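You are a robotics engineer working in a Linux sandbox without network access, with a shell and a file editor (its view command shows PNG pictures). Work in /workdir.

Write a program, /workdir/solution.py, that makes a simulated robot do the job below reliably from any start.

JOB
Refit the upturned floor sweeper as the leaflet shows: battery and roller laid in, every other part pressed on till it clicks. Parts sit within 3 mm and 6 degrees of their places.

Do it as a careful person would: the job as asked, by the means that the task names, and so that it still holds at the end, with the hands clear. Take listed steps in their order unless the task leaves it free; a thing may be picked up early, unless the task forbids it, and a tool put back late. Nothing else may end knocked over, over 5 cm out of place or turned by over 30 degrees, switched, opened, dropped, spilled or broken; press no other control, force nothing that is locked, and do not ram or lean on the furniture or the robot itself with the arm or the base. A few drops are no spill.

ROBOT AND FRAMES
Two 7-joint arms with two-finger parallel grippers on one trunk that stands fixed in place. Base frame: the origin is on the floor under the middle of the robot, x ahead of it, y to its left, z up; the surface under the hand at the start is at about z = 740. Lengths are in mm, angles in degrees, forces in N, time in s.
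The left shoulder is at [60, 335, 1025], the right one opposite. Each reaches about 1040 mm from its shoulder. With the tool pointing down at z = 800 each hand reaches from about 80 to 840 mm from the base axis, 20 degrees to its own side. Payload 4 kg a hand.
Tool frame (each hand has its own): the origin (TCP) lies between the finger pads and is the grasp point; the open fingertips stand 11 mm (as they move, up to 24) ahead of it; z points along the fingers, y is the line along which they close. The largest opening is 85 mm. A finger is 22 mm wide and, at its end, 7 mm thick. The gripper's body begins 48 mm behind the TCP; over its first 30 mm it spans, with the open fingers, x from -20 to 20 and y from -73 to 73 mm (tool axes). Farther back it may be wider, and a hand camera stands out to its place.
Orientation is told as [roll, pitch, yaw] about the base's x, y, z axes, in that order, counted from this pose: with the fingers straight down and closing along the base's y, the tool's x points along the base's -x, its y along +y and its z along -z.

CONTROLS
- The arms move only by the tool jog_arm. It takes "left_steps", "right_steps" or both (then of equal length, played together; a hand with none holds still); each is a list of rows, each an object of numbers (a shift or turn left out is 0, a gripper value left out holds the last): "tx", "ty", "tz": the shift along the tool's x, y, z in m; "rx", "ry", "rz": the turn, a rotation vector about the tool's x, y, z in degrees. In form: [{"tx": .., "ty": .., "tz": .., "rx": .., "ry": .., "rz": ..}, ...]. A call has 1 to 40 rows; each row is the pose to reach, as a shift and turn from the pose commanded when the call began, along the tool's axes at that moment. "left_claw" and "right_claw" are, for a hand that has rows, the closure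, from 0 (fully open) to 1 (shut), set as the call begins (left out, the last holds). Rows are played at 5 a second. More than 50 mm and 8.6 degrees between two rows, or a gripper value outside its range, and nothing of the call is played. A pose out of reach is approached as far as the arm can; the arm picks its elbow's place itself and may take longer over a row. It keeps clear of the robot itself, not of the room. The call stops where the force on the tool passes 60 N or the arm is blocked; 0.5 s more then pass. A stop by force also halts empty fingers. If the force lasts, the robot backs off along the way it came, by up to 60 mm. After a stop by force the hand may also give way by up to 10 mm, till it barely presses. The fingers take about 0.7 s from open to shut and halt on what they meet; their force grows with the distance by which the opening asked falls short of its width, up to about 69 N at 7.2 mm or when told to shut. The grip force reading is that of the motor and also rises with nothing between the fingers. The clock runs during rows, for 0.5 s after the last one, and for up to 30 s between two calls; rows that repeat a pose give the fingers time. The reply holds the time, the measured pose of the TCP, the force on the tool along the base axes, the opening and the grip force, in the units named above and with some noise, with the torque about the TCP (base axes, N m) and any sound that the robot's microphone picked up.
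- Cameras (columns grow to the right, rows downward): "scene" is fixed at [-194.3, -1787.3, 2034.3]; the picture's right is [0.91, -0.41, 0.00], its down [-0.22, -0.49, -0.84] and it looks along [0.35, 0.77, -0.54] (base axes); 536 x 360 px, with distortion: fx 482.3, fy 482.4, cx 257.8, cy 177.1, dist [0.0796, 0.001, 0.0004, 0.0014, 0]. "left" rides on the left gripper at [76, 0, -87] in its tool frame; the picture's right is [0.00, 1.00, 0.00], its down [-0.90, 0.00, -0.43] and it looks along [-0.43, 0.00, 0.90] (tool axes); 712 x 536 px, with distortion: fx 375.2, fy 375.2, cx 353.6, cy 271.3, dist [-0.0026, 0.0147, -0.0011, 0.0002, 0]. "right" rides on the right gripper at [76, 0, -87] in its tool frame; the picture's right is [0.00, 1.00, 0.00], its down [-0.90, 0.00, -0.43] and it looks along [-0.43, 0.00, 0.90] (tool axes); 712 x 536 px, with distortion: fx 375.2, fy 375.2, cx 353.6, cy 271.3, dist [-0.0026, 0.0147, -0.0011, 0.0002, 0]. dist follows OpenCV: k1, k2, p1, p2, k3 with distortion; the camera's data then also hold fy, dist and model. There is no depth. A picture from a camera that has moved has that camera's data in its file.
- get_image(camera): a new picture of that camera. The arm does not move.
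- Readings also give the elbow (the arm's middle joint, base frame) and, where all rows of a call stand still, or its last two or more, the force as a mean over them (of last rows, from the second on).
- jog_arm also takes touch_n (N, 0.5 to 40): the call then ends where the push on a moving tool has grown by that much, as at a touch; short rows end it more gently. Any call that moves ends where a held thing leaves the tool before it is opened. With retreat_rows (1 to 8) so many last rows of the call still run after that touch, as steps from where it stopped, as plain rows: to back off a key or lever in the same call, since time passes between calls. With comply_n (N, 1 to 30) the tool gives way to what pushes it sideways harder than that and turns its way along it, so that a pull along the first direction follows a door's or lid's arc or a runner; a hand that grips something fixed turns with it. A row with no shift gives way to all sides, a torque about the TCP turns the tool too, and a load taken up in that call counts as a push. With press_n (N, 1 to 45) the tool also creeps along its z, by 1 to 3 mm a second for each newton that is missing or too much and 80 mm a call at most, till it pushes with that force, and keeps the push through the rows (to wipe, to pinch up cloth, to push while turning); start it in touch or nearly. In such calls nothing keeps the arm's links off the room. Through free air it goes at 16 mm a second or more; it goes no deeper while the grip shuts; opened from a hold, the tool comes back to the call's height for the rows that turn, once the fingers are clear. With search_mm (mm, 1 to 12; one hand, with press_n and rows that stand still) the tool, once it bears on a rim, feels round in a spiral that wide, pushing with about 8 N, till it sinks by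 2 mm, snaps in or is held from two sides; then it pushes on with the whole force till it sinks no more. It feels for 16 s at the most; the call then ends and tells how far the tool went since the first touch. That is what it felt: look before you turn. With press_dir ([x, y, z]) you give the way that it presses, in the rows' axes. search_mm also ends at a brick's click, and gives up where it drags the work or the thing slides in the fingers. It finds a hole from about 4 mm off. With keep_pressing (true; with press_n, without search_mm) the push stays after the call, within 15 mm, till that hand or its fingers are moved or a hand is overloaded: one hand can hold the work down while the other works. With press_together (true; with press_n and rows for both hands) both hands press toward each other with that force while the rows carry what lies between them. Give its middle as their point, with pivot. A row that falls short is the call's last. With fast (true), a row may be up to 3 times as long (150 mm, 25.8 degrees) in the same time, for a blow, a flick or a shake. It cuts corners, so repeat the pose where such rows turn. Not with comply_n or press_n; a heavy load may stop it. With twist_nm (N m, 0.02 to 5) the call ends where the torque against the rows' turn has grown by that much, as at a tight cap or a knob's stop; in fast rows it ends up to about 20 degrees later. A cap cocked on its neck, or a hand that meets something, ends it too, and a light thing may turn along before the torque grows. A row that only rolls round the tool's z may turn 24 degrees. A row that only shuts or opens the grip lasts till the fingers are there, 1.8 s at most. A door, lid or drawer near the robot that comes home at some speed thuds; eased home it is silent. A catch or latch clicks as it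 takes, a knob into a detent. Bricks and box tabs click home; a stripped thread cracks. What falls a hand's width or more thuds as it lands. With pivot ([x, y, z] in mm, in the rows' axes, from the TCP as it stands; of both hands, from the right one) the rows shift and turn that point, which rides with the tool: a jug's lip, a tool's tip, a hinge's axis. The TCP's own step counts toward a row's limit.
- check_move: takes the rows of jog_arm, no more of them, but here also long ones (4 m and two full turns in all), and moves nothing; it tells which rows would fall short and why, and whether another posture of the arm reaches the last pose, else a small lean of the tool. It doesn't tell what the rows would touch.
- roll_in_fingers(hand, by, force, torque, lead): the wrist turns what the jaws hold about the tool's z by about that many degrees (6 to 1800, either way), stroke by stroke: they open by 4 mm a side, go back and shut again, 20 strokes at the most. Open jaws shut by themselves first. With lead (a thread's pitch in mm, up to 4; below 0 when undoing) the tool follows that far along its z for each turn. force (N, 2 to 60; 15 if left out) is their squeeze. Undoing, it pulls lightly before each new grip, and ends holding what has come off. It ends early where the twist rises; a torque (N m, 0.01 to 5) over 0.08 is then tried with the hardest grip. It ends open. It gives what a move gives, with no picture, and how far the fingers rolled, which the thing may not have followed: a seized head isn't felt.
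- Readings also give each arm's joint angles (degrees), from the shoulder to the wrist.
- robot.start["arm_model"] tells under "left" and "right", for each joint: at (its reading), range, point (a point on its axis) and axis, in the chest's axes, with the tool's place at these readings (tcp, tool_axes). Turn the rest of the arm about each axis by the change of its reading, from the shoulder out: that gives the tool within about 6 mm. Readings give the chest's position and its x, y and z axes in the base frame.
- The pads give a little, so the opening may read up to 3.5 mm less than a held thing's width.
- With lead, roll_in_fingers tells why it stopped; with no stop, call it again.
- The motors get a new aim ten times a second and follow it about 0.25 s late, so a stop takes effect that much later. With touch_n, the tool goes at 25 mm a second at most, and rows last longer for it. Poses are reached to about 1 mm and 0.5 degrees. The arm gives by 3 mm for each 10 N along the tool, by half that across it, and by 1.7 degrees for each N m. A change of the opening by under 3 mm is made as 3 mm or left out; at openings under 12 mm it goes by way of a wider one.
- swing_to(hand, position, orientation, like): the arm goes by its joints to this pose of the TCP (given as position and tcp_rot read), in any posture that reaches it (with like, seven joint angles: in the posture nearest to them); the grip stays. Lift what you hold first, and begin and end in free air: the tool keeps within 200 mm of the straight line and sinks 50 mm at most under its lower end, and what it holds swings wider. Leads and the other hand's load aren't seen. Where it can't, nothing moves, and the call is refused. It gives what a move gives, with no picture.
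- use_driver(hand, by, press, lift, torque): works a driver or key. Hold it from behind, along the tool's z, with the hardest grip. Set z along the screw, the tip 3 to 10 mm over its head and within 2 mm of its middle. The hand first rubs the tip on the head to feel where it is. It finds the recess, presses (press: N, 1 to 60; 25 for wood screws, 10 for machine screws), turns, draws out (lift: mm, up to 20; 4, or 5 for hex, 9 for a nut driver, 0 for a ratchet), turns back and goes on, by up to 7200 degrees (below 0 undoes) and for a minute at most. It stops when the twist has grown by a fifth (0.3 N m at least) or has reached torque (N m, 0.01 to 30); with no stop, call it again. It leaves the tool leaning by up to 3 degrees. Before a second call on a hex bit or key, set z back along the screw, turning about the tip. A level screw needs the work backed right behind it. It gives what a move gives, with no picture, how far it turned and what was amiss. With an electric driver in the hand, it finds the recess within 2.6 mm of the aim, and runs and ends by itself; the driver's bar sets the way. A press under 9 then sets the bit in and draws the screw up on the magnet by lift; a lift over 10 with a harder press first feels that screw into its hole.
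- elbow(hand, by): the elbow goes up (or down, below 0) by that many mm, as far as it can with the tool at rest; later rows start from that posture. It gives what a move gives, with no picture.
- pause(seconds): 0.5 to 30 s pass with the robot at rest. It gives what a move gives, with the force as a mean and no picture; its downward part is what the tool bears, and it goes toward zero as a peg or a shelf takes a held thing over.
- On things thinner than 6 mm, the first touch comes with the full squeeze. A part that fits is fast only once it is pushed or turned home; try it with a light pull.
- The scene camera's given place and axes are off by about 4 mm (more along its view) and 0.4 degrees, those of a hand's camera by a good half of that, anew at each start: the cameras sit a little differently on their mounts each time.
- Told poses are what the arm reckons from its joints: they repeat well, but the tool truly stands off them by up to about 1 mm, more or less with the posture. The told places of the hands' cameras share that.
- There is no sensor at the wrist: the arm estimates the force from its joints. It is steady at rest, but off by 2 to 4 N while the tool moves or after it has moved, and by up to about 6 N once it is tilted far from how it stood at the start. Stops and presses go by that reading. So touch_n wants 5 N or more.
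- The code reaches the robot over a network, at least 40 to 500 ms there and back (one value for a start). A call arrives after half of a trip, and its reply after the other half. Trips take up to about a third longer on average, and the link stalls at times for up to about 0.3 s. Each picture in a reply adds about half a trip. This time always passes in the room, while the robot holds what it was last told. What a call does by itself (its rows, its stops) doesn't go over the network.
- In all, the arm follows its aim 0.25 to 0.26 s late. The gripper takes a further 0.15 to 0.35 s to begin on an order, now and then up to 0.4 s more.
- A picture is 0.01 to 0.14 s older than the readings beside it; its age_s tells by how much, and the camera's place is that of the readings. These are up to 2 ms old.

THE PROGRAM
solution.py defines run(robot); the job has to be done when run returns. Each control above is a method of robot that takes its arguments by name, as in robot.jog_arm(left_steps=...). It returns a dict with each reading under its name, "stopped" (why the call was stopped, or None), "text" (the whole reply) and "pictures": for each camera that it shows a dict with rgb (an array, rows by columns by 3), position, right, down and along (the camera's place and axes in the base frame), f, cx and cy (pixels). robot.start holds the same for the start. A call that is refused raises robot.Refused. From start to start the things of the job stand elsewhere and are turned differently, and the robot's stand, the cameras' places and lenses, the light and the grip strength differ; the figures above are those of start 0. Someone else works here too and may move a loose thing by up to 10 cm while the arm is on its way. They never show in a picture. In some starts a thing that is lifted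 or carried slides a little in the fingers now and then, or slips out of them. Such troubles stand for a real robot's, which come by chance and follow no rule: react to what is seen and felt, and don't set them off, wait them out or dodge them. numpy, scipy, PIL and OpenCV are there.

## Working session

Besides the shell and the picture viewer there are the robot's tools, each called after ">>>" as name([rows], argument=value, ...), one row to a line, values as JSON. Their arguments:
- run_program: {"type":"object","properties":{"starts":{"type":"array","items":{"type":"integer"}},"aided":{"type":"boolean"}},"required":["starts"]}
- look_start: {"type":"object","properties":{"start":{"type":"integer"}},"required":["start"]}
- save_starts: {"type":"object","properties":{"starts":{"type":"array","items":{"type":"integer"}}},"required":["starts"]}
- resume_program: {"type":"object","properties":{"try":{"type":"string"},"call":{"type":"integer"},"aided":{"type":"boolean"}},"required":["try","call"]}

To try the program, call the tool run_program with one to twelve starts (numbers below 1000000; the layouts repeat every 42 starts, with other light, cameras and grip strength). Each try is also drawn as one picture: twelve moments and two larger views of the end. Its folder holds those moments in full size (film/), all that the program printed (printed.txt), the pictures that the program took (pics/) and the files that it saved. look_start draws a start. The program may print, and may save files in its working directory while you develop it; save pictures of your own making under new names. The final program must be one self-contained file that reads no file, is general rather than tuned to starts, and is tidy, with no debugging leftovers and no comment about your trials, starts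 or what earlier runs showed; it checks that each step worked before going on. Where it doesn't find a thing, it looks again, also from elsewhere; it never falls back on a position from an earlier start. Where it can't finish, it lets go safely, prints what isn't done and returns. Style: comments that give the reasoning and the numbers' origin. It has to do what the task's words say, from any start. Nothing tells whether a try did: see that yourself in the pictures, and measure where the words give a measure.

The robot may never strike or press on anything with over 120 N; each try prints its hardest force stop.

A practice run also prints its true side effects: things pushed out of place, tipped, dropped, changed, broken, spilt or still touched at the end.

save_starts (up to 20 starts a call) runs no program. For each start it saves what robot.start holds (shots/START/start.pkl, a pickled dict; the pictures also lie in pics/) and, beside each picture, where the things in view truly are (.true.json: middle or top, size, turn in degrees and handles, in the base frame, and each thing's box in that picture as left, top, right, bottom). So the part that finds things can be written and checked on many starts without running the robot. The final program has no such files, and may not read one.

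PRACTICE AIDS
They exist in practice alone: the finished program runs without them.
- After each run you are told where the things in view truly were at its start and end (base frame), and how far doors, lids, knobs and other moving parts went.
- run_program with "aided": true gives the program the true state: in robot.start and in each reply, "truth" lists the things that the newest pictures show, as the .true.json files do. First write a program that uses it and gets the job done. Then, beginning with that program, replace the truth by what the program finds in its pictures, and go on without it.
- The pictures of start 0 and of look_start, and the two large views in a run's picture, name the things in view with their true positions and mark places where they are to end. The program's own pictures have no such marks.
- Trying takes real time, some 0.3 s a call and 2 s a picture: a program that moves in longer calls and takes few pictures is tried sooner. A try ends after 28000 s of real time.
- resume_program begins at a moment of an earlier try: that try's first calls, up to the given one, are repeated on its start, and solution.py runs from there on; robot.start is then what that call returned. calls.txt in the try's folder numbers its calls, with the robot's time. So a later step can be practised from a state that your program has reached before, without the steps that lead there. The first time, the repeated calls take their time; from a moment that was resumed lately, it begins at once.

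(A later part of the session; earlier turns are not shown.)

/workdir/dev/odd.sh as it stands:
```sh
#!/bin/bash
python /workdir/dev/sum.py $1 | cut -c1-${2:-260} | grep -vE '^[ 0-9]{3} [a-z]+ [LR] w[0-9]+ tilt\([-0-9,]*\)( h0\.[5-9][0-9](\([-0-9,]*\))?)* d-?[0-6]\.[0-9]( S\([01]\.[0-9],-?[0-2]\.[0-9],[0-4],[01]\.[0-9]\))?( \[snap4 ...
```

>>> run_program(starts=[157,175,176,177,178,179,180,181,182,183,184,185], aided=true)

```text
start 157: the program ran to its end; ended at 758 s after 310 calls; force stops 0; side effects: none; picture: runs/034_start157/film.png
truly, at the start (base frame, mm): floor sweeper middle [576.0, -39.0, 775.0], turned -91.0 degrees; battery pack middle [628.0, 203.0, 776.0], turned -91.0 degrees; brush roller middle [481.0, 301.0, 775.0], turned -1.0 degrees; battery cover middle [632.0, -292.0, 761.0], turned -91.0 degrees; roller guard middle [487.0, -391.0, 759.0], turned -1.0 degrees; drive unit middle [420.0, 205.0, 788.0], turned -1.0 degrees; side brush middle [536.0, 204.0, 759.0], turned -91.0 degrees; drive unit middle [438.0, -284.0, 779.0], turned 169.0 degrees; side brush middle [540.0, -290.0, 759.0], turned -91.0 degrees; ball castor middle [496.0, 354.0, 755.0], turned -173.0 degrees; guard board middle [529.0, -330.0, 749.0], turned -91.0 degrees; roller board middle [525.0, 239.0, 749.0], turned -91.0 degrees; sweeper leaflet middle [840.0, -30.0, 873.0], turned -90.0 degrees
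truly, at the end (base frame, mm): floor sweeper middle [579.0, -38.0, 775.0], turned -91.0 degrees; brush roller middle [565.0, -38.0, 802.0], turned -91.0 degrees; battery cover middle [639.0, -39.0, 814.0], turned -91.0 degrees; roller guard middle [565.0, -38.0, 812.0], turned 89.0 degrees; drive unit middle [581.0, 75.0, 806.0], turned 89.0 degrees; side brush middle [679.0, 50.0, 812.0], turned -92.0 degrees; drive unit middle [576.0, -151.0, 806.0], turned -91.0 degrees; side brush middle [675.0, -130.0, 812.0], turned -91.0 degrees; ball castor middle [700.0, -41.0, 815.0], turned 112.0 degrees; guard board middle [529.0, -330.0, 749.0], turned -91.0 degrees; roller board middle [525.0, 239.0, 749.0], turned -91.0 degrees

start 175: the program ran to its end; ended at 727 s after 331 calls; force stops 0; side effects: none; picture: runs/034_start175/film.png
truly, at the start (base frame, mm): floor sweeper middle [610.0, -34.0, 775.0], turned -91.0 degrees; battery pack middle [731.0, 218.0, 776.0], turned -100.0 degrees; brush roller middle [617.0, 362.0, 775.0], turned 174.0 degrees; battery cover middle [724.0, -271.0, 761.0], turned -86.0 degrees; roller guard middle [540.0, -426.0, 759.0], turned 137.0 degrees; drive unit middle [519.0, 263.0, 779.0], turned 102.0 degrees; side brush middle [640.0, 234.0, 759.0], turned -100.0 degrees; drive unit middle [490.0, -290.0, 779.0], turned -176.0 degrees; side brush middle [633.0, -278.0, 759.0], turned -86.0 degrees; ball castor middle [736.0, 359.0, 762.0], turned 38.0 degrees; guard board middle [625.0, -319.0, 749.0], turned -86.0 degrees; roller board middle [635.0, 270.0, 749.0], turned -100.0 degrees
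truly, at the end (base frame, mm): floor sweeper middle [613.0, -34.0, 775.0], turned -92.0 degrees; brush roller middle [599.0, -34.0, 802.0], turned -92.0 degrees; battery cover middle [673.0, -36.0, 814.0], turned -92.0 degrees; roller guard middle [599.0, -34.0, 812.0], turned -92.0 degrees; drive unit middle [617.0, 79.0, 806.0], turned 88.0 degrees; side brush middle [699.0, 44.0, 812.0], turned 149.0 degrees; drive unit middle [609.0, -147.0, 806.0], turned 88.0 degrees; side brush middle [709.0, -127.0, 812.0], turned -92.0 degrees; ball castor middle [734.0, -38.0, 815.0], turned -4.0 degrees; guard board middle [625.0, -319.0, 749.0], turned -86.0 degrees

start 176: the program ran to its end; ended at 862 s after 312 calls; force stops 0; side effects: none; picture: runs/034_start176/film.png
truly, at the start (base frame, mm): floor sweeper middle [607.0, 109.0, 775.0], turned -94.0 degrees; battery pack middle [671.0, 358.0, 776.0], turned -94.0 degrees; brush roller middle [557.0, 455.0, 775.0], turned 172.0 degrees; battery cover middle [673.0, -143.0, 761.0], turned -93.0 degrees; roller guard middle [526.0, -237.0, 759.0], turned -3.0 degrees; drive unit middle [429.0, 344.0, 779.0], turned 123.0 degrees; side brush middle [579.0, 365.0, 759.0], turned -94.0 degrees; drive unit middle [662.0, -257.0, 779.0], turned -62.0 degrees; side brush middle [582.0, -138.0, 759.0], turned -93.0 degrees; ball castor middle [675.0, 455.0, 763.0], turned -94.0 degrees; guard board middle [569.0, -178.0, 749.0], turned -93.0 degrees; roller board middle [571.0, 400.0, 749.0], turned -94.0 degrees
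truly, at the end (base frame, mm): floor sweeper middle [610.0, 109.0, 775.0], turned -94.0 degrees; brush roller middle [596.0, 110.0, 802.0], turned -94.0 degrees; battery cover middle [670.0, 105.0, 814.0], turned -94.0 degrees; roller guard middle [596.0, 110.0, 812.0], turned 86.0 degrees; drive unit middle [619.0, 222.0, 806.0], turned 86.0 degrees; side brush middle [715.0, 191.0, 812.0], turned -94.0 degrees; drive unit middle [601.0, -3.0, 806.0], turned -94.0 degrees; side brush middle [701.0, 12.0, 812.0], turned -96.0 degrees; ball castor middle [731.0, 100.0, 815.0], turned -28.0 degrees; roller board middle [571.0, 400.0, 749.0], turned -94.0 degrees
truly, parts that move: pizza box right front ear turns from 90 (shut) to 0 (open) degrees: -0 at the start, -0 to -0 on the way, -0 at the end

start 177: the program ran to its end; ended at 696 s after 296 calls; force stops 0; side effects: none; picture: runs/034_start177/film.png
truly, at the start (base frame, mm): floor sweeper middle [641.0, 9.0, 775.0], turned -87.0 degrees; battery pack middle [730.0, 256.0, 776.0], turned -100.0 degrees; brush roller middle [575.0, 416.0, 775.0], turned -177.0 degrees; battery cover middle [751.0, -229.0, 761.0], turned -88.0 degrees; roller guard middle [613.0, -337.0, 759.0], turned 2.0 degrees; drive unit middle [514.0, 341.0, 779.0], turned 87.0 degrees; side brush middle [639.0, 271.0, 759.0], turned -100.0 degrees; drive unit middle [745.0, -331.0, 779.0], turned -135.0 degrees; side brush middle [660.0, -233.0, 759.0], turned -88.0 degrees; ball castor middle [743.0, 352.0, 763.0], turned -100.0 degrees; roller board middle [634.0, 307.0, 749.0], turned -100.0 degrees
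truly, at the end (base frame, mm): floor sweeper middle [644.0, 9.0, 775.0], turned -87.0 degrees; brush roller middle [631.0, 9.0, 802.0], turned -87.0 degrees; battery cover middle [704.0, 13.0, 814.0], turned -87.0 degrees; roller guard middle [630.0, 9.0, 812.0], turned 93.0 degrees; drive unit middle [638.0, 122.0, 806.0], turned 94.0 degrees; side brush middle [738.0, 105.0, 812.0], turned -88.0 degrees; drive unit middle [651.0, -103.0, 806.0], turned -87.0 degrees; side brush middle [748.0, -75.0, 812.0], turned -87.0 degrees; ball castor middle [765.0, 17.0, 815.0], turned -137.0 degrees

start 178: the program ran to its end; ended at 653 s after 287 calls; force stops 0; side effects: none; picture: runs/034_start178/film.png
truly, at the start (base frame, mm): floor sweeper middle [535.0, 56.0, 775.0], turned -89.0 degrees; battery pack middle [615.0, 343.0, 776.0], turned -87.0 degrees; brush roller middle [488.0, 461.0, 775.0], turned 40.0 degrees; battery cover middle [633.0, -187.0, 761.0], turned -92.0 degrees; roller guard middle [400.0, -328.0, 755.0], turned 94.0 degrees; drive unit middle [392.0, 301.0, 779.0], turned 144.0 degrees; side brush middle [522.0, 337.0, 759.0], turned -87.0 degrees; drive unit middle [426.0, -181.0, 788.0], turned -2.0 degrees; side brush middle [542.0, -184.0, 759.0], turned -92.0 degrees; ball castor middle [606.0, 439.0, 763.0], turned -87.0 degrees; roller board middle [510.0, 372.0, 749.0], turned -87.0 degrees; guard board middle [530.0, -224.0, 749.0], turned -92.0 degrees
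truly, at the end (base frame, mm): floor sweeper middle [536.0, 56.0, 775.0], turned -89.0 degrees; brush roller middle [521.0, 56.0, 802.0], turned -89.0 degrees; battery cover middle [596.0, 58.0, 814.0], turned -88.0 degrees; roller guard middle [522.0, 56.0, 812.0], turned 91.0 degrees; drive unit middle [533.0, 169.0, 806.0], turned -88.0 degrees; side brush middle [632.0, 149.0, 812.0], turned -89.0 degrees; drive unit middle [538.0, -57.0, 806.0], turned -89.0 degrees; side brush middle [636.0, -31.0, 812.0], turned -89.0 degrees; ball castor middle [657.0, 59.0, 815.0], turned -114.0 degrees; roller board middle [510.0, 372.0, 749.0], turned -87.0 degrees; guard board middle [530.0, -224.0, 749.0], turned -92.0 degrees
truly, parts that move: pizza box right front ear turns from 90 (shut) to 0 (open) degrees: -0 at the start, -0 to -0 on the way, -0 at the end

start 179: the program ran to its end; ended at 650 s after 293 calls; force stops 0; side effects: none; picture: runs/034_start179/film.png
truly, at the start (base frame, mm): floor sweeper middle [604.0, -53.0, 775.0], turned -90.0 degrees; battery pack middle [676.0, 241.0, 776.0], turned -88.0 degrees; brush roller middle [524.0, 331.0, 775.0], turned 2.0 degrees; battery cover middle [682.0, -280.0, 761.0], turned -90.0 degrees; roller guard middle [534.0, -431.0, 756.0], turned -17.0 degrees; drive unit middle [469.0, 223.0, 779.0], turned -64.0 degrees; side brush middle [584.0, 237.0, 759.0], turned -88.0 degrees; drive unit middle [702.0, -394.0, 779.0], turned -48.0 degrees; side brush middle [591.0, -280.0, 759.0], turned -90.0 degrees; ball castor middle [669.0, 337.0, 763.0], turned -88.0 degrees; roller board middle [572.0, 271.0, 749.0], turned -88.0 degrees; guard board middle [580.0, -320.0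, 749.0], turned -90.0 degrees
truly, at the end (base frame, mm): floor sweeper middle [608.0, -53.0, 775.0], turned -91.0 degrees; brush roller middle [594.0, -53.0, 802.0], turned -91.0 degrees; battery cover middle [668.0, -54.0, 814.0], turned -91.0 degrees; roller guard middle [594.0, -53.0, 812.0], turned 89.0 degrees; drive unit middle [610.0, 60.0, 806.0], turned 89.0 degrees; side brush middle [708.0, 35.0, 812.0], turned -92.0 degrees; drive unit middle [606.0, -166.0, 806.0], turned 89.0 degrees; side brush middle [705.0, -145.0, 812.0], turned -91.0 degrees; ball castor middle [729.0, -55.0, 815.0], turned -106.0 degrees; guard board middle [580.0, -320.0, 749.0], turned -90.0 degrees; roller board middle [572.0, 271.0, 749.0], turned -88.0 degrees

start 180: the program ran to its end; ended at 633 s after 289 calls; force stops 0; side effects: none; picture: runs/034_start180/film.png
truly, at the start (base frame, mm): floor sweeper middle [522.0, 13.0, 775.0], turned -94.0 degrees; battery pack middle [623.0, 283.0, 776.0], turned -88.0 degrees; brush roller middle [531.0, 422.0, 773.0], turned -56.0 degrees; battery cover middle [647.0, -244.0, 761.0], turned -94.0 degrees; roller guard middle [445.0, -383.0, 754.0], turned -39.0 degrees; drive unit middle [415.0, 275.0, 788.0], turned 2.0 degrees; side brush middle [531.0, 280.0, 759.0], turned -88.0 degrees; drive unit middle [663.0, -365.0, 779.0], turned -54.0 degrees; side brush middle [555.0, -237.0, 759.0], turned -94.0 degrees; ball castor middle [616.0, 380.0, 763.0], turned -88.0 degrees; roller board middle [519.0, 314.0, 749.0], turned -88.0 degrees; guard board middle [542.0, -276.0, 749.0], turned -94.0 degrees
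truly, at the end (base frame, mm): floor sweeper middle [522.0, 13.0, 775.0], turned -94.0 degrees; brush roller middle [508.0, 14.0, 802.0], turned -94.0 degrees; battery cover middle [582.0, 9.0, 814.0], turned -94.0 degrees; roller guard middle [508.0, 14.0, 812.0], turned 86.0 degrees; drive unit middle [530.0, 126.0, 806.0], turned 86.0 degrees; side brush middle [627.0, 96.0, 812.0], turned -94.0 degrees; drive unit middle [514.0, -100.0, 806.0], turned -94.0 degrees; side brush middle [614.0, -84.0, 812.0], turned -94.0 degrees; ball castor middle [643.0, 5.0, 815.0], turned -117.0 degrees; roller board middle [519.0, 314.0, 749.0], turned -88.0 degrees; guard board middle [542.0, -276.0, 749.0], turned -94.0 degrees

start 181: the program ran to its end; ended at 776 s after 316 calls; force stops 0; side effects: none; picture: runs/034_start181/film.png
truly, at the start (base frame, mm): floor sweeper middle [535.0, -15.0, 775.0], turned -90.0 degrees; battery pack middle [621.0, 228.0, 776.0], turned -91.0 degrees; brush roller middle [363.0, 466.0, 757.0], turned -142.0 degrees; battery cover middle [627.0, -275.0, 761.0], turned -86.0 degrees; roller guard middle [492.0, -386.0, 759.0], turned 4.0 degrees; drive unit middle [374.0, 258.0, 779.0], turned 147.0 degrees; side brush middle [528.0, 230.0, 759.0], turned -91.0 degrees; drive unit middle [644.0, -387.0, 779.0], turned -59.0 degrees; side brush middle [536.0, -281.0, 759.0], turned -86.0 degrees; ball castor middle [586.0, 423.0, 757.0], turned 101.0 degrees; guard board middle [528.0, -321.0, 749.0], turned -86.0 degrees; roller board middle [518.0, 265.0, 749.0], turned -91.0 degrees
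truly, at the end (base frame, mm): floor sweeper middle [536.0, -15.0, 775.0], turned -90.0 degrees; brush roller middle [522.0, -15.0, 802.0], turned -90.0 degrees; battery cover middle [596.0, -14.0, 814.0], turned -90.0 degrees; roller guard middle [522.0, -15.0, 812.0], turned 90.0 degrees; drive unit middle [535.0, 98.0, 806.0], turned 90.0 degrees; side brush middle [634.0, 76.0, 812.0], turned -90.0 degrees; drive unit middle [536.0, -128.0, 806.0], turned -90.0 degrees; side brush middle [635.0, -104.0, 812.0], turned -91.0 degrees; ball castor middle [657.0, -14.0, 815.0], turned 71.0 degrees; guard board middle [528.0, -321.0, 749.0], turned -86.0 degrees; roller board middle [518.0, 265.0, 749.0], turned -91.0 degrees
solution.py:1764: UserWarning: Gimbal lock detected. Setting third angle to zero since it is not possible to uniquely determine all angles.
  note("route", part.name, arm.side, width, thing.pose @ grip @ DOWN, goal)  # DEV

start 182: the program ran to its end; ended at 833 s after 316 calls; force stops 0; side effects: none; picture: runs/034_start182/film.png
truly, at the start (base frame, mm): floor sweeper middle [593.0, 102.0, 775.0], turned -88.0 degrees; battery pack middle [675.0, 386.0, 776.0], turned -88.0 degrees; brush roller middle [508.0, 593.0, 757.0], turned -171.0 degrees; battery cover middle [682.0, -130.0, 761.0], turned -90.0 degrees; roller guard middle [543.0, -281.0, 757.0], turned 152.0 degrees; drive unit middle [451.0, 324.0, 779.0], turned -129.0 degrees; side brush middle [583.0, 382.0, 759.0], turned -88.0 degrees; drive unit middle [464.0, -132.0, 779.0], turned -25.0 degrees; side brush middle [591.0, -130.0, 759.0], turned -90.0 degrees; ball castor middle [668.0, 483.0, 763.0], turned -88.0 degrees; guard board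 middle [580.0, -170.0, 749.0], turned -90.0 degrees; roller board middle [571.0, 417.0, 749.0], turned -88.0 degrees
truly, at the end (base frame, mm): floor sweeper middle [593.0, 102.0, 775.0], turned -88.0 degrees; brush roller middle [579.0, 101.0, 802.0], turned -89.0 degrees; battery cover middle [653.0, 104.0, 814.0], turned -88.0 degrees; roller guard middle [579.0, 101.0, 812.0], turned -88.0 degrees; drive unit middle [590.0, 215.0, 806.0], turned -89.0 degrees; side brush middle [689.0, 195.0, 812.0], turned -89.0 degrees; drive unit middle [596.0, -11.0, 806.0], turned -88.0 degrees; side brush middle [694.0, 14.0, 812.0], turned -90.0 degrees; ball castor middle [714.0, 105.0, 815.0], turned -80.0 degrees; roller board middle [571.0, 417.0, 749.0], turned -88.0 degrees

start 183: the program ran to its end; ended at 699 s after 304 calls; force stops 0; side effects: none; picture: runs/034_start183/film.png
truly, at the start (base frame, mm): floor sweeper middle [508.0, 10.0, 775.0], turned -90.0 degrees; battery pack middle [633.0, 275.0, 776.0], turned -90.0 degrees; brush roller middle [466.0, 416.0, 773.0], turned 113.0 degrees; battery cover middle [625.0, -229.0, 761.0], turned -88.0 degrees; roller guard middle [550.0, -378.0, 758.0], turned 160.0 degrees; drive unit middle [423.0, 291.0, 779.0], turned -95.0 degrees; side brush middle [541.0, 275.0, 759.0], turned -90.0 degrees; drive unit middle [419.0, -243.0, 779.0], turned 80.0 degrees; side brush middle [534.0, -233.0, 759.0], turned -88.0 degrees; ball castor middle [714.0, 415.0, 757.0], turned -77.0 degrees; guard board middle [525.0, -273.0, 749.0], turned -88.0 degrees; roller board middle [530.0, 310.0, 749.0], turned -90.0 degrees; sweeper leaflet middle [815.0, -2.0, 873.0], turned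 -84.0 degrees
truly, at the end (base frame, mm): floor sweeper middle [509.0, 10.0, 775.0], turned -90.0 degrees; brush roller middle [495.0, 10.0, 802.0], turned -90.0 degrees; battery cover middle [569.0, 10.0, 814.0], turned -90.0 degrees; roller guard middle [495.0, 10.0, 812.0], turned -90.0 degrees; drive unit middle [508.0, 123.0, 806.0], turned 90.0 degrees; side brush middle [607.0, 100.0, 812.0], turned -91.0 degrees; drive unit middle [509.0, -103.0, 806.0], turned -90.0 degrees; side brush middle [607.0, -80.0, 812.0], turned -90.0 degrees; ball castor middle [630.0, 10.0, 815.0], turned -152.0 degrees; roller board middle [530.0, 310.0, 749.0], turned -90.0 degrees; guard board middle [525.0, -273.0, 749.0], turned -88.0 degrees
solution.py:1764: UserWarning: Gimbal lock detected. Setting third angle to zero since it is not possible to uniquely determine all angles.
  note("route", part.name, arm.side, width, thing.pose @ grip @ DOWN, goal)  # DEV

start 184: the program ran to its end; ended at 635 s after 281 calls; force stops 0; side effects: none; picture: runs/034_start184/film.png
truly, at the start (base frame, mm): floor sweeper middle [563.0, 20.0, 775.0], turned -87.0 degrees; battery pack middle [630.0, 264.0, 776.0], turned -97.0 degrees; brush roller middle [562.0, 422.0, 772.0], turned 58.0 degrees; battery cover middle [649.0, -243.0, 761.0], turned -92.0 degrees; roller guard middle [504.0, -340.0, 759.0], turned -2.0 degrees; drive unit middle [395.0, 284.0, 779.0], turned -145.0 degrees; side brush middle [538.0, 276.0, 759.0], turned -97.0 degrees; drive unit middle [443.0, -236.0, 788.0], turned -2.0 degrees; side brush middle [558.0, -240.0, 759.0], turned -92.0 degrees; ball castor middle [639.0, 361.0, 763.0], turned -97.0 degrees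; roller board middle [532.0, 312.0, 749.0], turned -97.0 degrees; guard board middle [546.0, -279.0, 749.0], turned -92.0 degrees
truly, at the end (base frame, mm): floor sweeper middle [566.0, 21.0, 775.0], turned -87.0 degrees; brush roller middle [552.0, 20.0, 802.0], turned -87.0 degrees; battery cover middle [626.0, 24.0, 814.0], turned -87.0 degrees; roller guard middle [552.0, 20.0, 812.0], turned 93.0 degrees; drive unit middle [560.0, 134.0, 806.0], turned 93.0 degrees; side brush middle [659.0, 116.0, 812.0], turned -86.0 degrees; drive unit middle [572.0, -92.0, 806.0], turned -87.0 degrees; side brush middle [669.0, -64.0, 812.0], turned -87.0 degrees; ball castor middle [687.0, 27.0, 815.0], turned -124.0 degrees; roller board middle [532.0, 312.0, 749.0], turned -97.0 degrees; guard board middle [546.0, -279.0, 749.0], turned -92.0 degrees

start 185: the program ran to its end; ended at 752 s after 319 calls; force stops 0; side effects: none; picture: runs/034_start185/film.png
truly, at the start (base frame, mm): floor sweeper middle [573.0, -80.0, 775.0], turned -92.0 degrees; battery pack middle [674.0, 161.0, 776.0], turned -97.0 degrees; brush roller middle [539.0, 276.0, 775.0], turned -7.0 degrees; battery cover middle [707.0, -326.0, 761.0], turned -91.0 degrees; roller guard middle [563.0, -426.0, 759.0], turned -1.0 degrees; drive unit middle [445.0, 198.0, 779.0], turned 139.0 degrees; side brush middle [582.0, 172.0, 759.0], turned -97.0 degrees; drive unit middle [473.0, -333.0, 779.0], turned -154.0 degrees; side brush middle [616.0, -324.0, 759.0], turned -91.0 degrees; ball castor middle [687.0, 311.0, 755.0], turned 95.0 degrees; guard board middle [604.0, -364.0, 749.0], turned -91.0 degrees; roller board middle [576.0, 208.0, 749.0],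 turned -97.0 degrees
truly, at the end (base frame, mm): floor sweeper middle [574.0, -80.0, 775.0], turned -92.0 degrees; brush roller middle [560.0, -80.0, 802.0], turned -92.0 degrees; battery cover middle [634.0, -82.0, 814.0], turned -92.0 degrees; roller guard middle [560.0, -80.0, 812.0], turned 88.0 degrees; drive unit middle [577.0, 33.0, 806.0], turned 89.0 degrees; side brush middle [675.0, 7.0, 812.0], turned -92.0 degrees; drive unit middle [570.0, -193.0, 806.0], turned -92.0 degrees; side brush middle [669.0, -173.0, 812.0], turned -92.0 degrees; ball castor middle [694.0, -84.0, 815.0], turned 10.0 degrees; guard board middle [604.0, -364.0, 749.0], turned -91.0 degrees
truly, parts that move: pizza box right front ear turns from 90 (shut) to 0 (open) degrees: -0 at the start, -0 to -0 on the way, -0 at the end
```

```bash
cd /workdir && dev/odd.sh 034 200; grep -l "Not " runs/034_*/printed.txt
```

```text
== 034_start157 
134 driveuni R w20 tilt(-0,-60) h0.48(12,1,9,-1,8,-1) h0.69(3,0,1,-0,0,0) h0.68 d2.2 S(1.0,1.2,1,0.1) [snap45] S(0.8,0.0,0,0.1)
169 driveuni L w20 tilt(0,-0) h0.32(6,2,1,-1,3,-1) !180:the drive unit does not sit in the fingers as thought d17.4 f(drive unit 0.71 )
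== 034_start175 
 44 battecov R w11 tilt(-1,0) STOP( the held thing left the tool; the commanded ) !52:the battery cover slipped out of the fingers f(battery cover 0.78 )
 62 battecov R w11 tilt(1,-5) h0.73 d2.7 S(0.4,3.1,3,0.2) [snap45] S(0.3,0.0,0,0.1)
 89 rolle L w33 tilt(-1,0) STOP( the held thing left the tool; the commanded ) !96:the roller slipped out of the fingers f(roller 0.77 )
155 driveuni L w61 tilt(1,-30) d9.6
== 034_start176 
 75 rolle L w33 tilt(-6,0) !77:the roller is not where it was f(roller 0.77 )
150 driveuni L w20 tilt(0,-60) h0.65 d1.0 S(1.1,1.2,5,0.1) [snap45] S(0.8,0.0,0,0.1)
216 ballcas L w34 tilt(-0,12) !219:the ball castor lies otherwise than planned
219 ballcas L w34 tilt(-0,-8) h0.59 d13.3 h0.57 d13.7 STOP( it sank and bears again, or is held from two) s1.6 S(0.9,1.5,4,0.0) [snap45] S(0.1,-0.0,0,0.0)
== 034_start177 
205 ballcas L w34 tilt(-1,6) !208:the ball castor lies otherwise than planned
== 034_start178 
== 034_start179 
 45 battecov R w11 tilt(-1,-0) h0.72(-0,0,3,1,-0,0) d2.2 S(0.5,3.1,3,0.1) [snap45] S(0.3,0.0,0,0.1)
133 driveuni L w20 tilt(0,-60) h0.62(3,1,2,-1,2,-0) h0.65 d1.1 S(1.1,1.4,5,0.2) [snap45] S(0.9,0.0,0,0.0)
== 034_start180 
 !1: [139.8, -45.7, 83.0, 87.8, 45.7, 96.6, 126.8] f(None 0.77 ) f(None 0.80 ) f(None 0.79 ) f(roller guard 0.87 ) f(roller 0.71 ) f(side brush 0.82 ) f(side brush 0.80 ) f(battery 0.81 ) f(drive unit
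199 ballcas L w34 tilt(0,-3) h0.63 h0.61 d2.6 S(0.6,1.6,5,0.0) [snap45] S(0.5,-0.0,0,0.0)
== 034_start181 solution.py:1764: UserWarning: Gimbal lock detected. Setting third angle to zero since it is not possible to uniquely determine all angles.
  note("route", part.name, arm.side, width, thing.pose @ grip @ DOWN, goal)  # DEV
 26 batte L w30 tilt(-0,-0) !29:the battery is not where it was f(battery 0.85 )
225 ballcas L w34 tilt(-0,-44) h0.79 d14.1 h0.79 d2.2 S(0.5,1.5,0,0.0) [snap45] S(0.0,-0.0,0,0.0)
== 034_start182 
 !1: [117.8, -42.9, 71.2, 95.1, 40.8, 98.7, 134.7] f(None 0.75 ) f(None 0.77 ) f(None 0.71 ) f(roller guard 0.86 ) f(roller 0.81 ) f(side brush 0.79 ) f(side brush 0.77 ) f(battery 0.76 ) f(drive unit
196 driveuni R w20 tilt(-1,-60) h0.61(15,0,7,-0,6,-1) h0.71 d1.3 S(0.5,1.8,5,0.3) [snap45] S(1.0,0.0,0,0.0)
232 ballcas L w34 tilt(0,-3) STOP( the held thing left the tool; the commanded ) !238:the ball castor slipped out of the fingers f(ball castor 0.80 ) S(0.1,1.6,2,0.0) [snap45] S(0.4,-0.0,0,0.0)
== 034_start183 solution.py:1764: UserWarning: Gimbal lock detected. Setting third angle to zero since it is not possible to uniquely determine all angles.
  note("route", part.name, arm.side, width, thing.pose @ grip @ DOWN, goal)  # DEV
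== 034_start184 
== 034_start185 
 49 battecov R w11 tilt(-1,0) h0.73 d2.5 S(0.5,3.1,2,0.2) [snap45] S(0.3,0.0,0,0.0)
162 driveuni R w61 tilt(0,-30) d8.5
173 driveuni R w20 tilt(-1,-60) STOP( the held thing left the tool; the commanded ) !179:the drive unit slipped out of the fingers f(drive unit 0.71 )
```

```bash
cd /workdir && cat src/p3_vision.py
```

```text
# ----------------------------------------------------------------------------
# Pictures, and fitting a model's edges to them.
# ----------------------------------------------------------------------------
# Shades of each colour, measured on the things under varied light and glare: the means, then
# the spreads, of log(red / green), log(blue / green) and log(brightness / white).
SHADES = {
    "blue": [(-0.14, 0.17, -0.22, 0.08, 0.06, 0.20), (-0.46, 0.34, -0.50, 0.10, 0.05, 0.25)],
    "teal": [(-0.46, -0.01, -0.30, 0.15, 0.03, 0.20), (-0.42, -0.07, -0.65, 0.15, 0.06, 0.30)],
    "orange": [(0.40, -0.67, -0.40, 0.05, 0.11, 0.14), (0.51, -0.87, -0.70, 0.06, 0.10, 0.25)],
    "grey": [(0.00, 0.00, -0.70, 0.025, 0.025, 0.32), (0.07, -0.09, -1.30, 0.06, 0.07, 0.40)],
    "white": [(0.00, 0.00, 0.00, 0.025, 0.025, 0.10), (0.01, -0.01, -0.15, 0.03, 0.03, 0.14)],
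    "wood": [(0.11, -0.19, -0.11, 0.025, 0.04, 0.12), (0.16, -0.30, -0.45, 0.035, 0.06, 0.30)],
    "mat": [(-0.08, -0.10, -0.52, 0.025, 0.028, 0.16), (-0.08, -0.14, -1.00, 0.05, 0.05, 0.45)],
}
COLOURS = list(SHADES)


def colour_chances(rgb, white):
    """For each pixel, the chance of each of COLOURS."""
    rgb = rgb / white + 0.02
    features = np.log([rgb[..., 0] / rgb[..., 1], rgb[..., 2] / rgb[..., 1], rgb.mean(-1)])
    likely = [sum((1 + sum(((f - m) / s) ** 2 for f, m, s in zip(features, shade[:3], shade[3:])) / 6) ** -4.5
                  / float(np.prod(shade[3:])) for shade in shades) for shades in SHADES.values()]  # Student's t
    return np.stack(likely, -1) / (sum(likely) + 0.1)[..., None]


def slopes_of(rgb):
    """Slopes of brightness and two colour differences, and the brightness to judge them by."""
    mix = np.float32([[0.33, 0.34, 0.33], [1.1, -1.1, 0], [0.45, 0.45, -0.9]])
    image = cv2.transform(cv2.GaussianBlur(rgb, (0, 0), 0.8), mix)
    return (np.dstack([cv2.Sobel(image, cv2.CV_32F, *d, scale=0.125) for d in ((1, 0), (0, 1))]),
            cv2.GaussianBlur(image[..., 0], (0, 0), 2.0).clip(0, 0.9) + 0.1)


def packed(image, kind):
    """An image of values up to 1 as whole numbers, which take less memory."""
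    return (image * np.iinfo(kind).max).round().astype(kind)


def sample(image, pixels):
    """The values of a packed image at the pixels."""
    grid = pixels.reshape(len(pixels), -1, 2).astype(np.float32)
    values = cv2.remap(image, grid, None, cv2.INTER_LINEAR, borderMode=cv2.BORDER_REPLICATE)
    return values.reshape(pixels.shape[:-1] + image.shape[2:]) / np.float32(np.iinfo(image.dtype).max)


def told_pose(picture):
    axes = np.array([picture["right"], picture["down"], picture["along"]]).T
    return pose(picture["position"], Rotation.from_matrix(axes).as_matrix())


class Camera:
    """What is learnt about one hand camera: its place on the hand and its colour cast."""

    def __init__(self, picture, tool):
        # Its told place and the tool's reading differ steadily by about 1 mm. The hand is
        # steered by the reading, so pictures are placed by it too, through the stated mount.
        self.bias = shift(*apply(tool, np.array([75.8, 0, -87])) - picture["position"])
        self.mount = inv(tool) @ self.bias @ told_pose(picture)
        self.error = np.eye(4)
        self.accord = np.eye(4)  # moves its pictures of the whole table to agree with the other hand's
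        self.white = np.ones(3, np.float32)

    def balance(self, views, floor=None):
        """Take the sweeper's floor for white: at the given points, or else the brightest broad area."""
        for view in views:
            view.plan = None
        if floor is None:
            pixels = np.vstack([view.rgb[::6, ::6].reshape(-1, 3) for view in views]) / np.float32(255)
            band = 93, 98  # percentiles of brightness: the very brightest is glare
        else:
            pixels = np.vstack([sample(view.rgb, view.pixels(floor))[view.sees(floor)] for view in views])
            band = 50, 85  # the darker half holds the wells and the shadows
        if len(pixels):
            low, high = np.percentile(pixels.min(1), band)
            self.white = np.median(pixels[(pixels.min(1) >= low) & (pixels.min(1) <= high)], axis=0)


class View:
    """One picture, with the pose of the hand that took it and what blocks its sight."""

    def __init__(self, picture, camera, width):
        self.camera, self.told = camera, camera.bias @ told_pose(picture)
        self.tool = self.told @ inv(camera.mount)
        self.focal = np.array([picture["f"], picture.get("fy", picture["f"])])
        self.centre = np.array([picture["cx"], picture["cy"]])
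        self.lens = np.array(picture.get("dist", np.zeros(5)), float)
        self.hands = [(hand_solid(round(width), 1), self.tool)]
        self.rgb = np.ascontiguousarray(picture["rgb"], np.uint8)
        self.size = np.array(self.rgb.shape[1::-1])
        slopes, brightness = slopes_of(self.rgb / np.float32(255))
        self.slopes, self.brightness = packed(slopes, np.int16), packed(brightness, np.uint8)
        # Most of a picture is plain, so the median slope measures the grain.
        self.grain = float(np.median(np.linalg.norm(slopes[::3, ::3, :3], axis=2)))
        self.plan = None  # its features as seen from straight above, once they are needed

    @property
    def frame(self):
        return self.told @ self.camera.error

    def move(self, T):
        """Correct the picture's place."""
        self.told, self.tool = T @ self.told, T @ self.tool
        self.hands[0] = self.hands[0][0], self.tool

    def project(self, points):
        """Pixels of points given in the camera's frame."""
        x, y = (points[:, :2] / np.maximum(points[:, 2:], 1.0)).clip(-1.5, 1.5).T
        k1, k2, p1, p2, k3 = self.lens
        r = x * x + y * y
        bulge = 1 + r * (k1 + r * (k2 + r * k3))
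        return np.c_[x * bulge + 2 * p1 * x * y + p2 * (r + 2 * x * x),
                     y * bulge + 2 * p2 * x * y + p1 * (r + 2 * y * y)] * self.focal + self.centre

    def pixels(self, points):
        return self.project(apply(inv(self.frame), points))

    def sees(self, points, blockers=()):
        """Which points lie in the picture with no finger, table or other thing before them."""
        pixels, eye = self.pixels(points), self.frame[:3, 3]
        seen = ((pixels > 4) & (pixels < self.size - 5)).all(1) & ((points - eye) @ self.frame[:3, 2] > 20)
        seen &= points[:, 2] > TABLE - 4
        for solid, T, grow in [(*hand, 1.5) for hand in self.hands] + [(*b, 0.5) for b in blockers]:
            back = inv(T)
            seen[seen] = ~solid.hides(apply(back, points[seen]), apply(back, eye), grow)
        return seen


class Outline:
    """The edge samples of a model that one view shows, and where the picture has them."""

    def __init__(self, model, T, view, blockers):
        index = model.seen_edges(apply(inv(T), view.frame[:3, 3]))
        index = index[view.sees(apply(T, model.points[index]), blockers)]
        self.view, self.index = view, index
        self.points, self.steps = model.points[index], model.steps[index]

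    def match(self, T, reach):
        """Look across each sample, up to `reach` pixels, for an edge that runs its way."""
        view = self.view
        local = inv(view.frame) @ T
        middle = view.project(apply(local, self.points))
        along = view.project(apply(local, self.points + self.steps)) - middle
        self.length = np.minimum(np.linalg.norm(along, axis=1), 8.0)
        along = unit(along)
        self.across = along[:, ::-1] * (1, -1)
        stride = 0.5 if reach < 4 else 1.0
        offsets = np.arange(-np.ceil(reach) - stride, np.ceil(reach) + 1.5 * stride, stride)
        line = middle[:, None] + offsets[:, None] * self.across[:, None]
        slopes = sum(sample(view.slopes, line + k * 0.3 * (self.length[:, None] * along)[:, None])
                     for k in (-1, 0, 1)) / 3
        over, lengthwise = (np.linalg.norm(slopes[..., :3] * d[:, None, :1] + slopes[..., 3:] * d[:, None, 1:], axis=2)
                            for d in (self.across, along))
        contrast = (over - lengthwise - 1.2 * view.grain).clip(0)[:, 1:-1] / sample(view.brightness, line)[:, 1:-1]
        peak = (over[:, 1:-1] > over[:, :-2]) & (over[:, 1:-1] >= over[:, 2:])
        strength = peak * contrast / (contrast + 0.012)  # saturates, so that grey on grey counts too
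        best = (strength * np.exp(-(offsets[1:-1] / reach) ** 2)).argmax(1)
        rows = np.arange(len(best))
        before, at, after = (over[rows, best + k] for k in range(3))
        self.gap = offsets[best + 1] + stride * (0.5 * (before - after) / (before - 2 * at + after - 1e-9)).clip(-1, 1)
        self.strength = strength[rows, best]
        self.found = middle + self.gap[:, None] * self.across

    def equations(self, T, scale):
        """Residuals, their weights, and their slopes by the model's and the camera's pose."""
        frame = self.view.frame
        world = apply(T, self.points)
        local = apply(inv(frame), world)
        residual = np.einsum("ij,ij->i", self.found - self.view.project(local), self.across)
        slope = np.c_[self.across, -np.einsum("ij,ij->i", self.across, local[:, :2] / local[:, 2:])]
        slope *= self.view.focal[0] / local[:, 2:]
        in_world = slope @ frame[:3, :3].T
        # Neighbouring samples err alike: 25 px of edge count as one measurement good to 0.4 px.
        weight = self.strength ** 2 * self.length / 25 / 0.4 ** 2 / (1 + (residual / scale) ** 2) ** 2
        return (residual, weight, np.c_[in_world, np.cross(world - T[:3, 3], in_world)],
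                -np.c_[slope, np.cross(local, slope)])


def outlines(model, T, views, blockers):
    return [o for o in (Outline(model, T, view, blockers) for view in views) if len(o.index) > 3]


def stiffness(*sigmas):
    """A prior's weights from its spreads in x, y, z (mm) and about them (degrees)."""
    return np.diag(1 / (np.array(sigmas, float) * np.r_[1, 1, 1, np.radians([1, 1, 1])]) ** 2)


FLAT = stiffness(10, 10, 0.1, 0.05, 0.05, 10)  # for a thing that lies flat on the ground
ROUGH, FINE = (9, 7, 5, 4, 3, 2.5, 2), (3, 2.5, 2, 2)  # search reaches in px, round by round


def fit(model, T, views, prior, reaches=ROUGH, blockers=()):
    """Move the model from T onto the views' edges; the prior holds it back."""
    anchor = T
    for count, reach in enumerate(reaches):
        if count % 2 == 0:
            seen = outlines(model, T, views, blockers)
        for outline in seen:
            outline.match(T, reach)
        for _ in range(2):
            H, g = prior.copy(), prior @ offset(T, anchor)
            for outline in seen:
                residual, weight, J, _ = outline.equations(T, 0.6 * reach)
                H += J.T @ (J * weight[:, None])
                g += J.T @ (residual * weight)
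            T = nudged(T, np.linalg.solve(H, g))
    return T


def edge_support(model, T, views, blockers=()):
    """The share of the visible edge length that the pictures confirm, and that length in px."""
    confirmed = total = 0.0
    for outline in outlines(model, T, views, blockers):
        outline.match(T, 2.5)
        confirmed += outline.length @ (outline.strength * np.exp(-0.5 * (outline.gap / 1.1) ** 2))
        total += outline.length.sum()
    return confirmed / (total + 20), total


def colour_support(model, T, views, blockers=()):
    """How well the model's visible surface has its own colours in the pictures, from 0 to 1."""
    chances = [0.0]
    for view in views:
        index = model.seen_patches(apply(inv(T), view.frame[:3, 3]))[::3]
        index = index[view.sees(apply(T, model.patches[index]), blockers)]
        if len(index):
            seen = colour_chances(sample(view.rgb, view.pixels(apply(T, model.patches[index]))), view.camera.white)
            chances += [row[COLOURS.index(colour)] for row, colour in zip(seen, model.patch_colours[index])]
    return np.mean(chances)


def calibrate(model, T, views, prior):
    """Fit a model's pose and a camera's error on its mount together, from that camera's views."""
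    camera, anchor = views[0].camera, T
    prior = block_diag(prior, stiffness(2.5, 2.5, 2.5, 0.3, 0.3, 0.3))  # the stated size of that error
    for reach in ROUGH + FINE:
        seen = outlines(model, T, views, ())
        for outline in seen:
            outline.match(T, reach)
        for _ in range(2):
            H, g = prior.copy(), prior @ np.r_[offset(T, anchor), offset(camera.error, np.eye(4))]
            for outline in seen:
                residual, weight, *slopes = outline.equations(T, 0.6 * reach)
                J = np.hstack(slopes)
                H += J.T @ (J * weight[:, None])
                g += J.T @ (residual * weight)
            steps = np.linalg.solve(H, g)
            T, camera.error = nudged(T, steps[:6]), camera.error @ nudged(np.eye(4), steps[6:])
    return T
```

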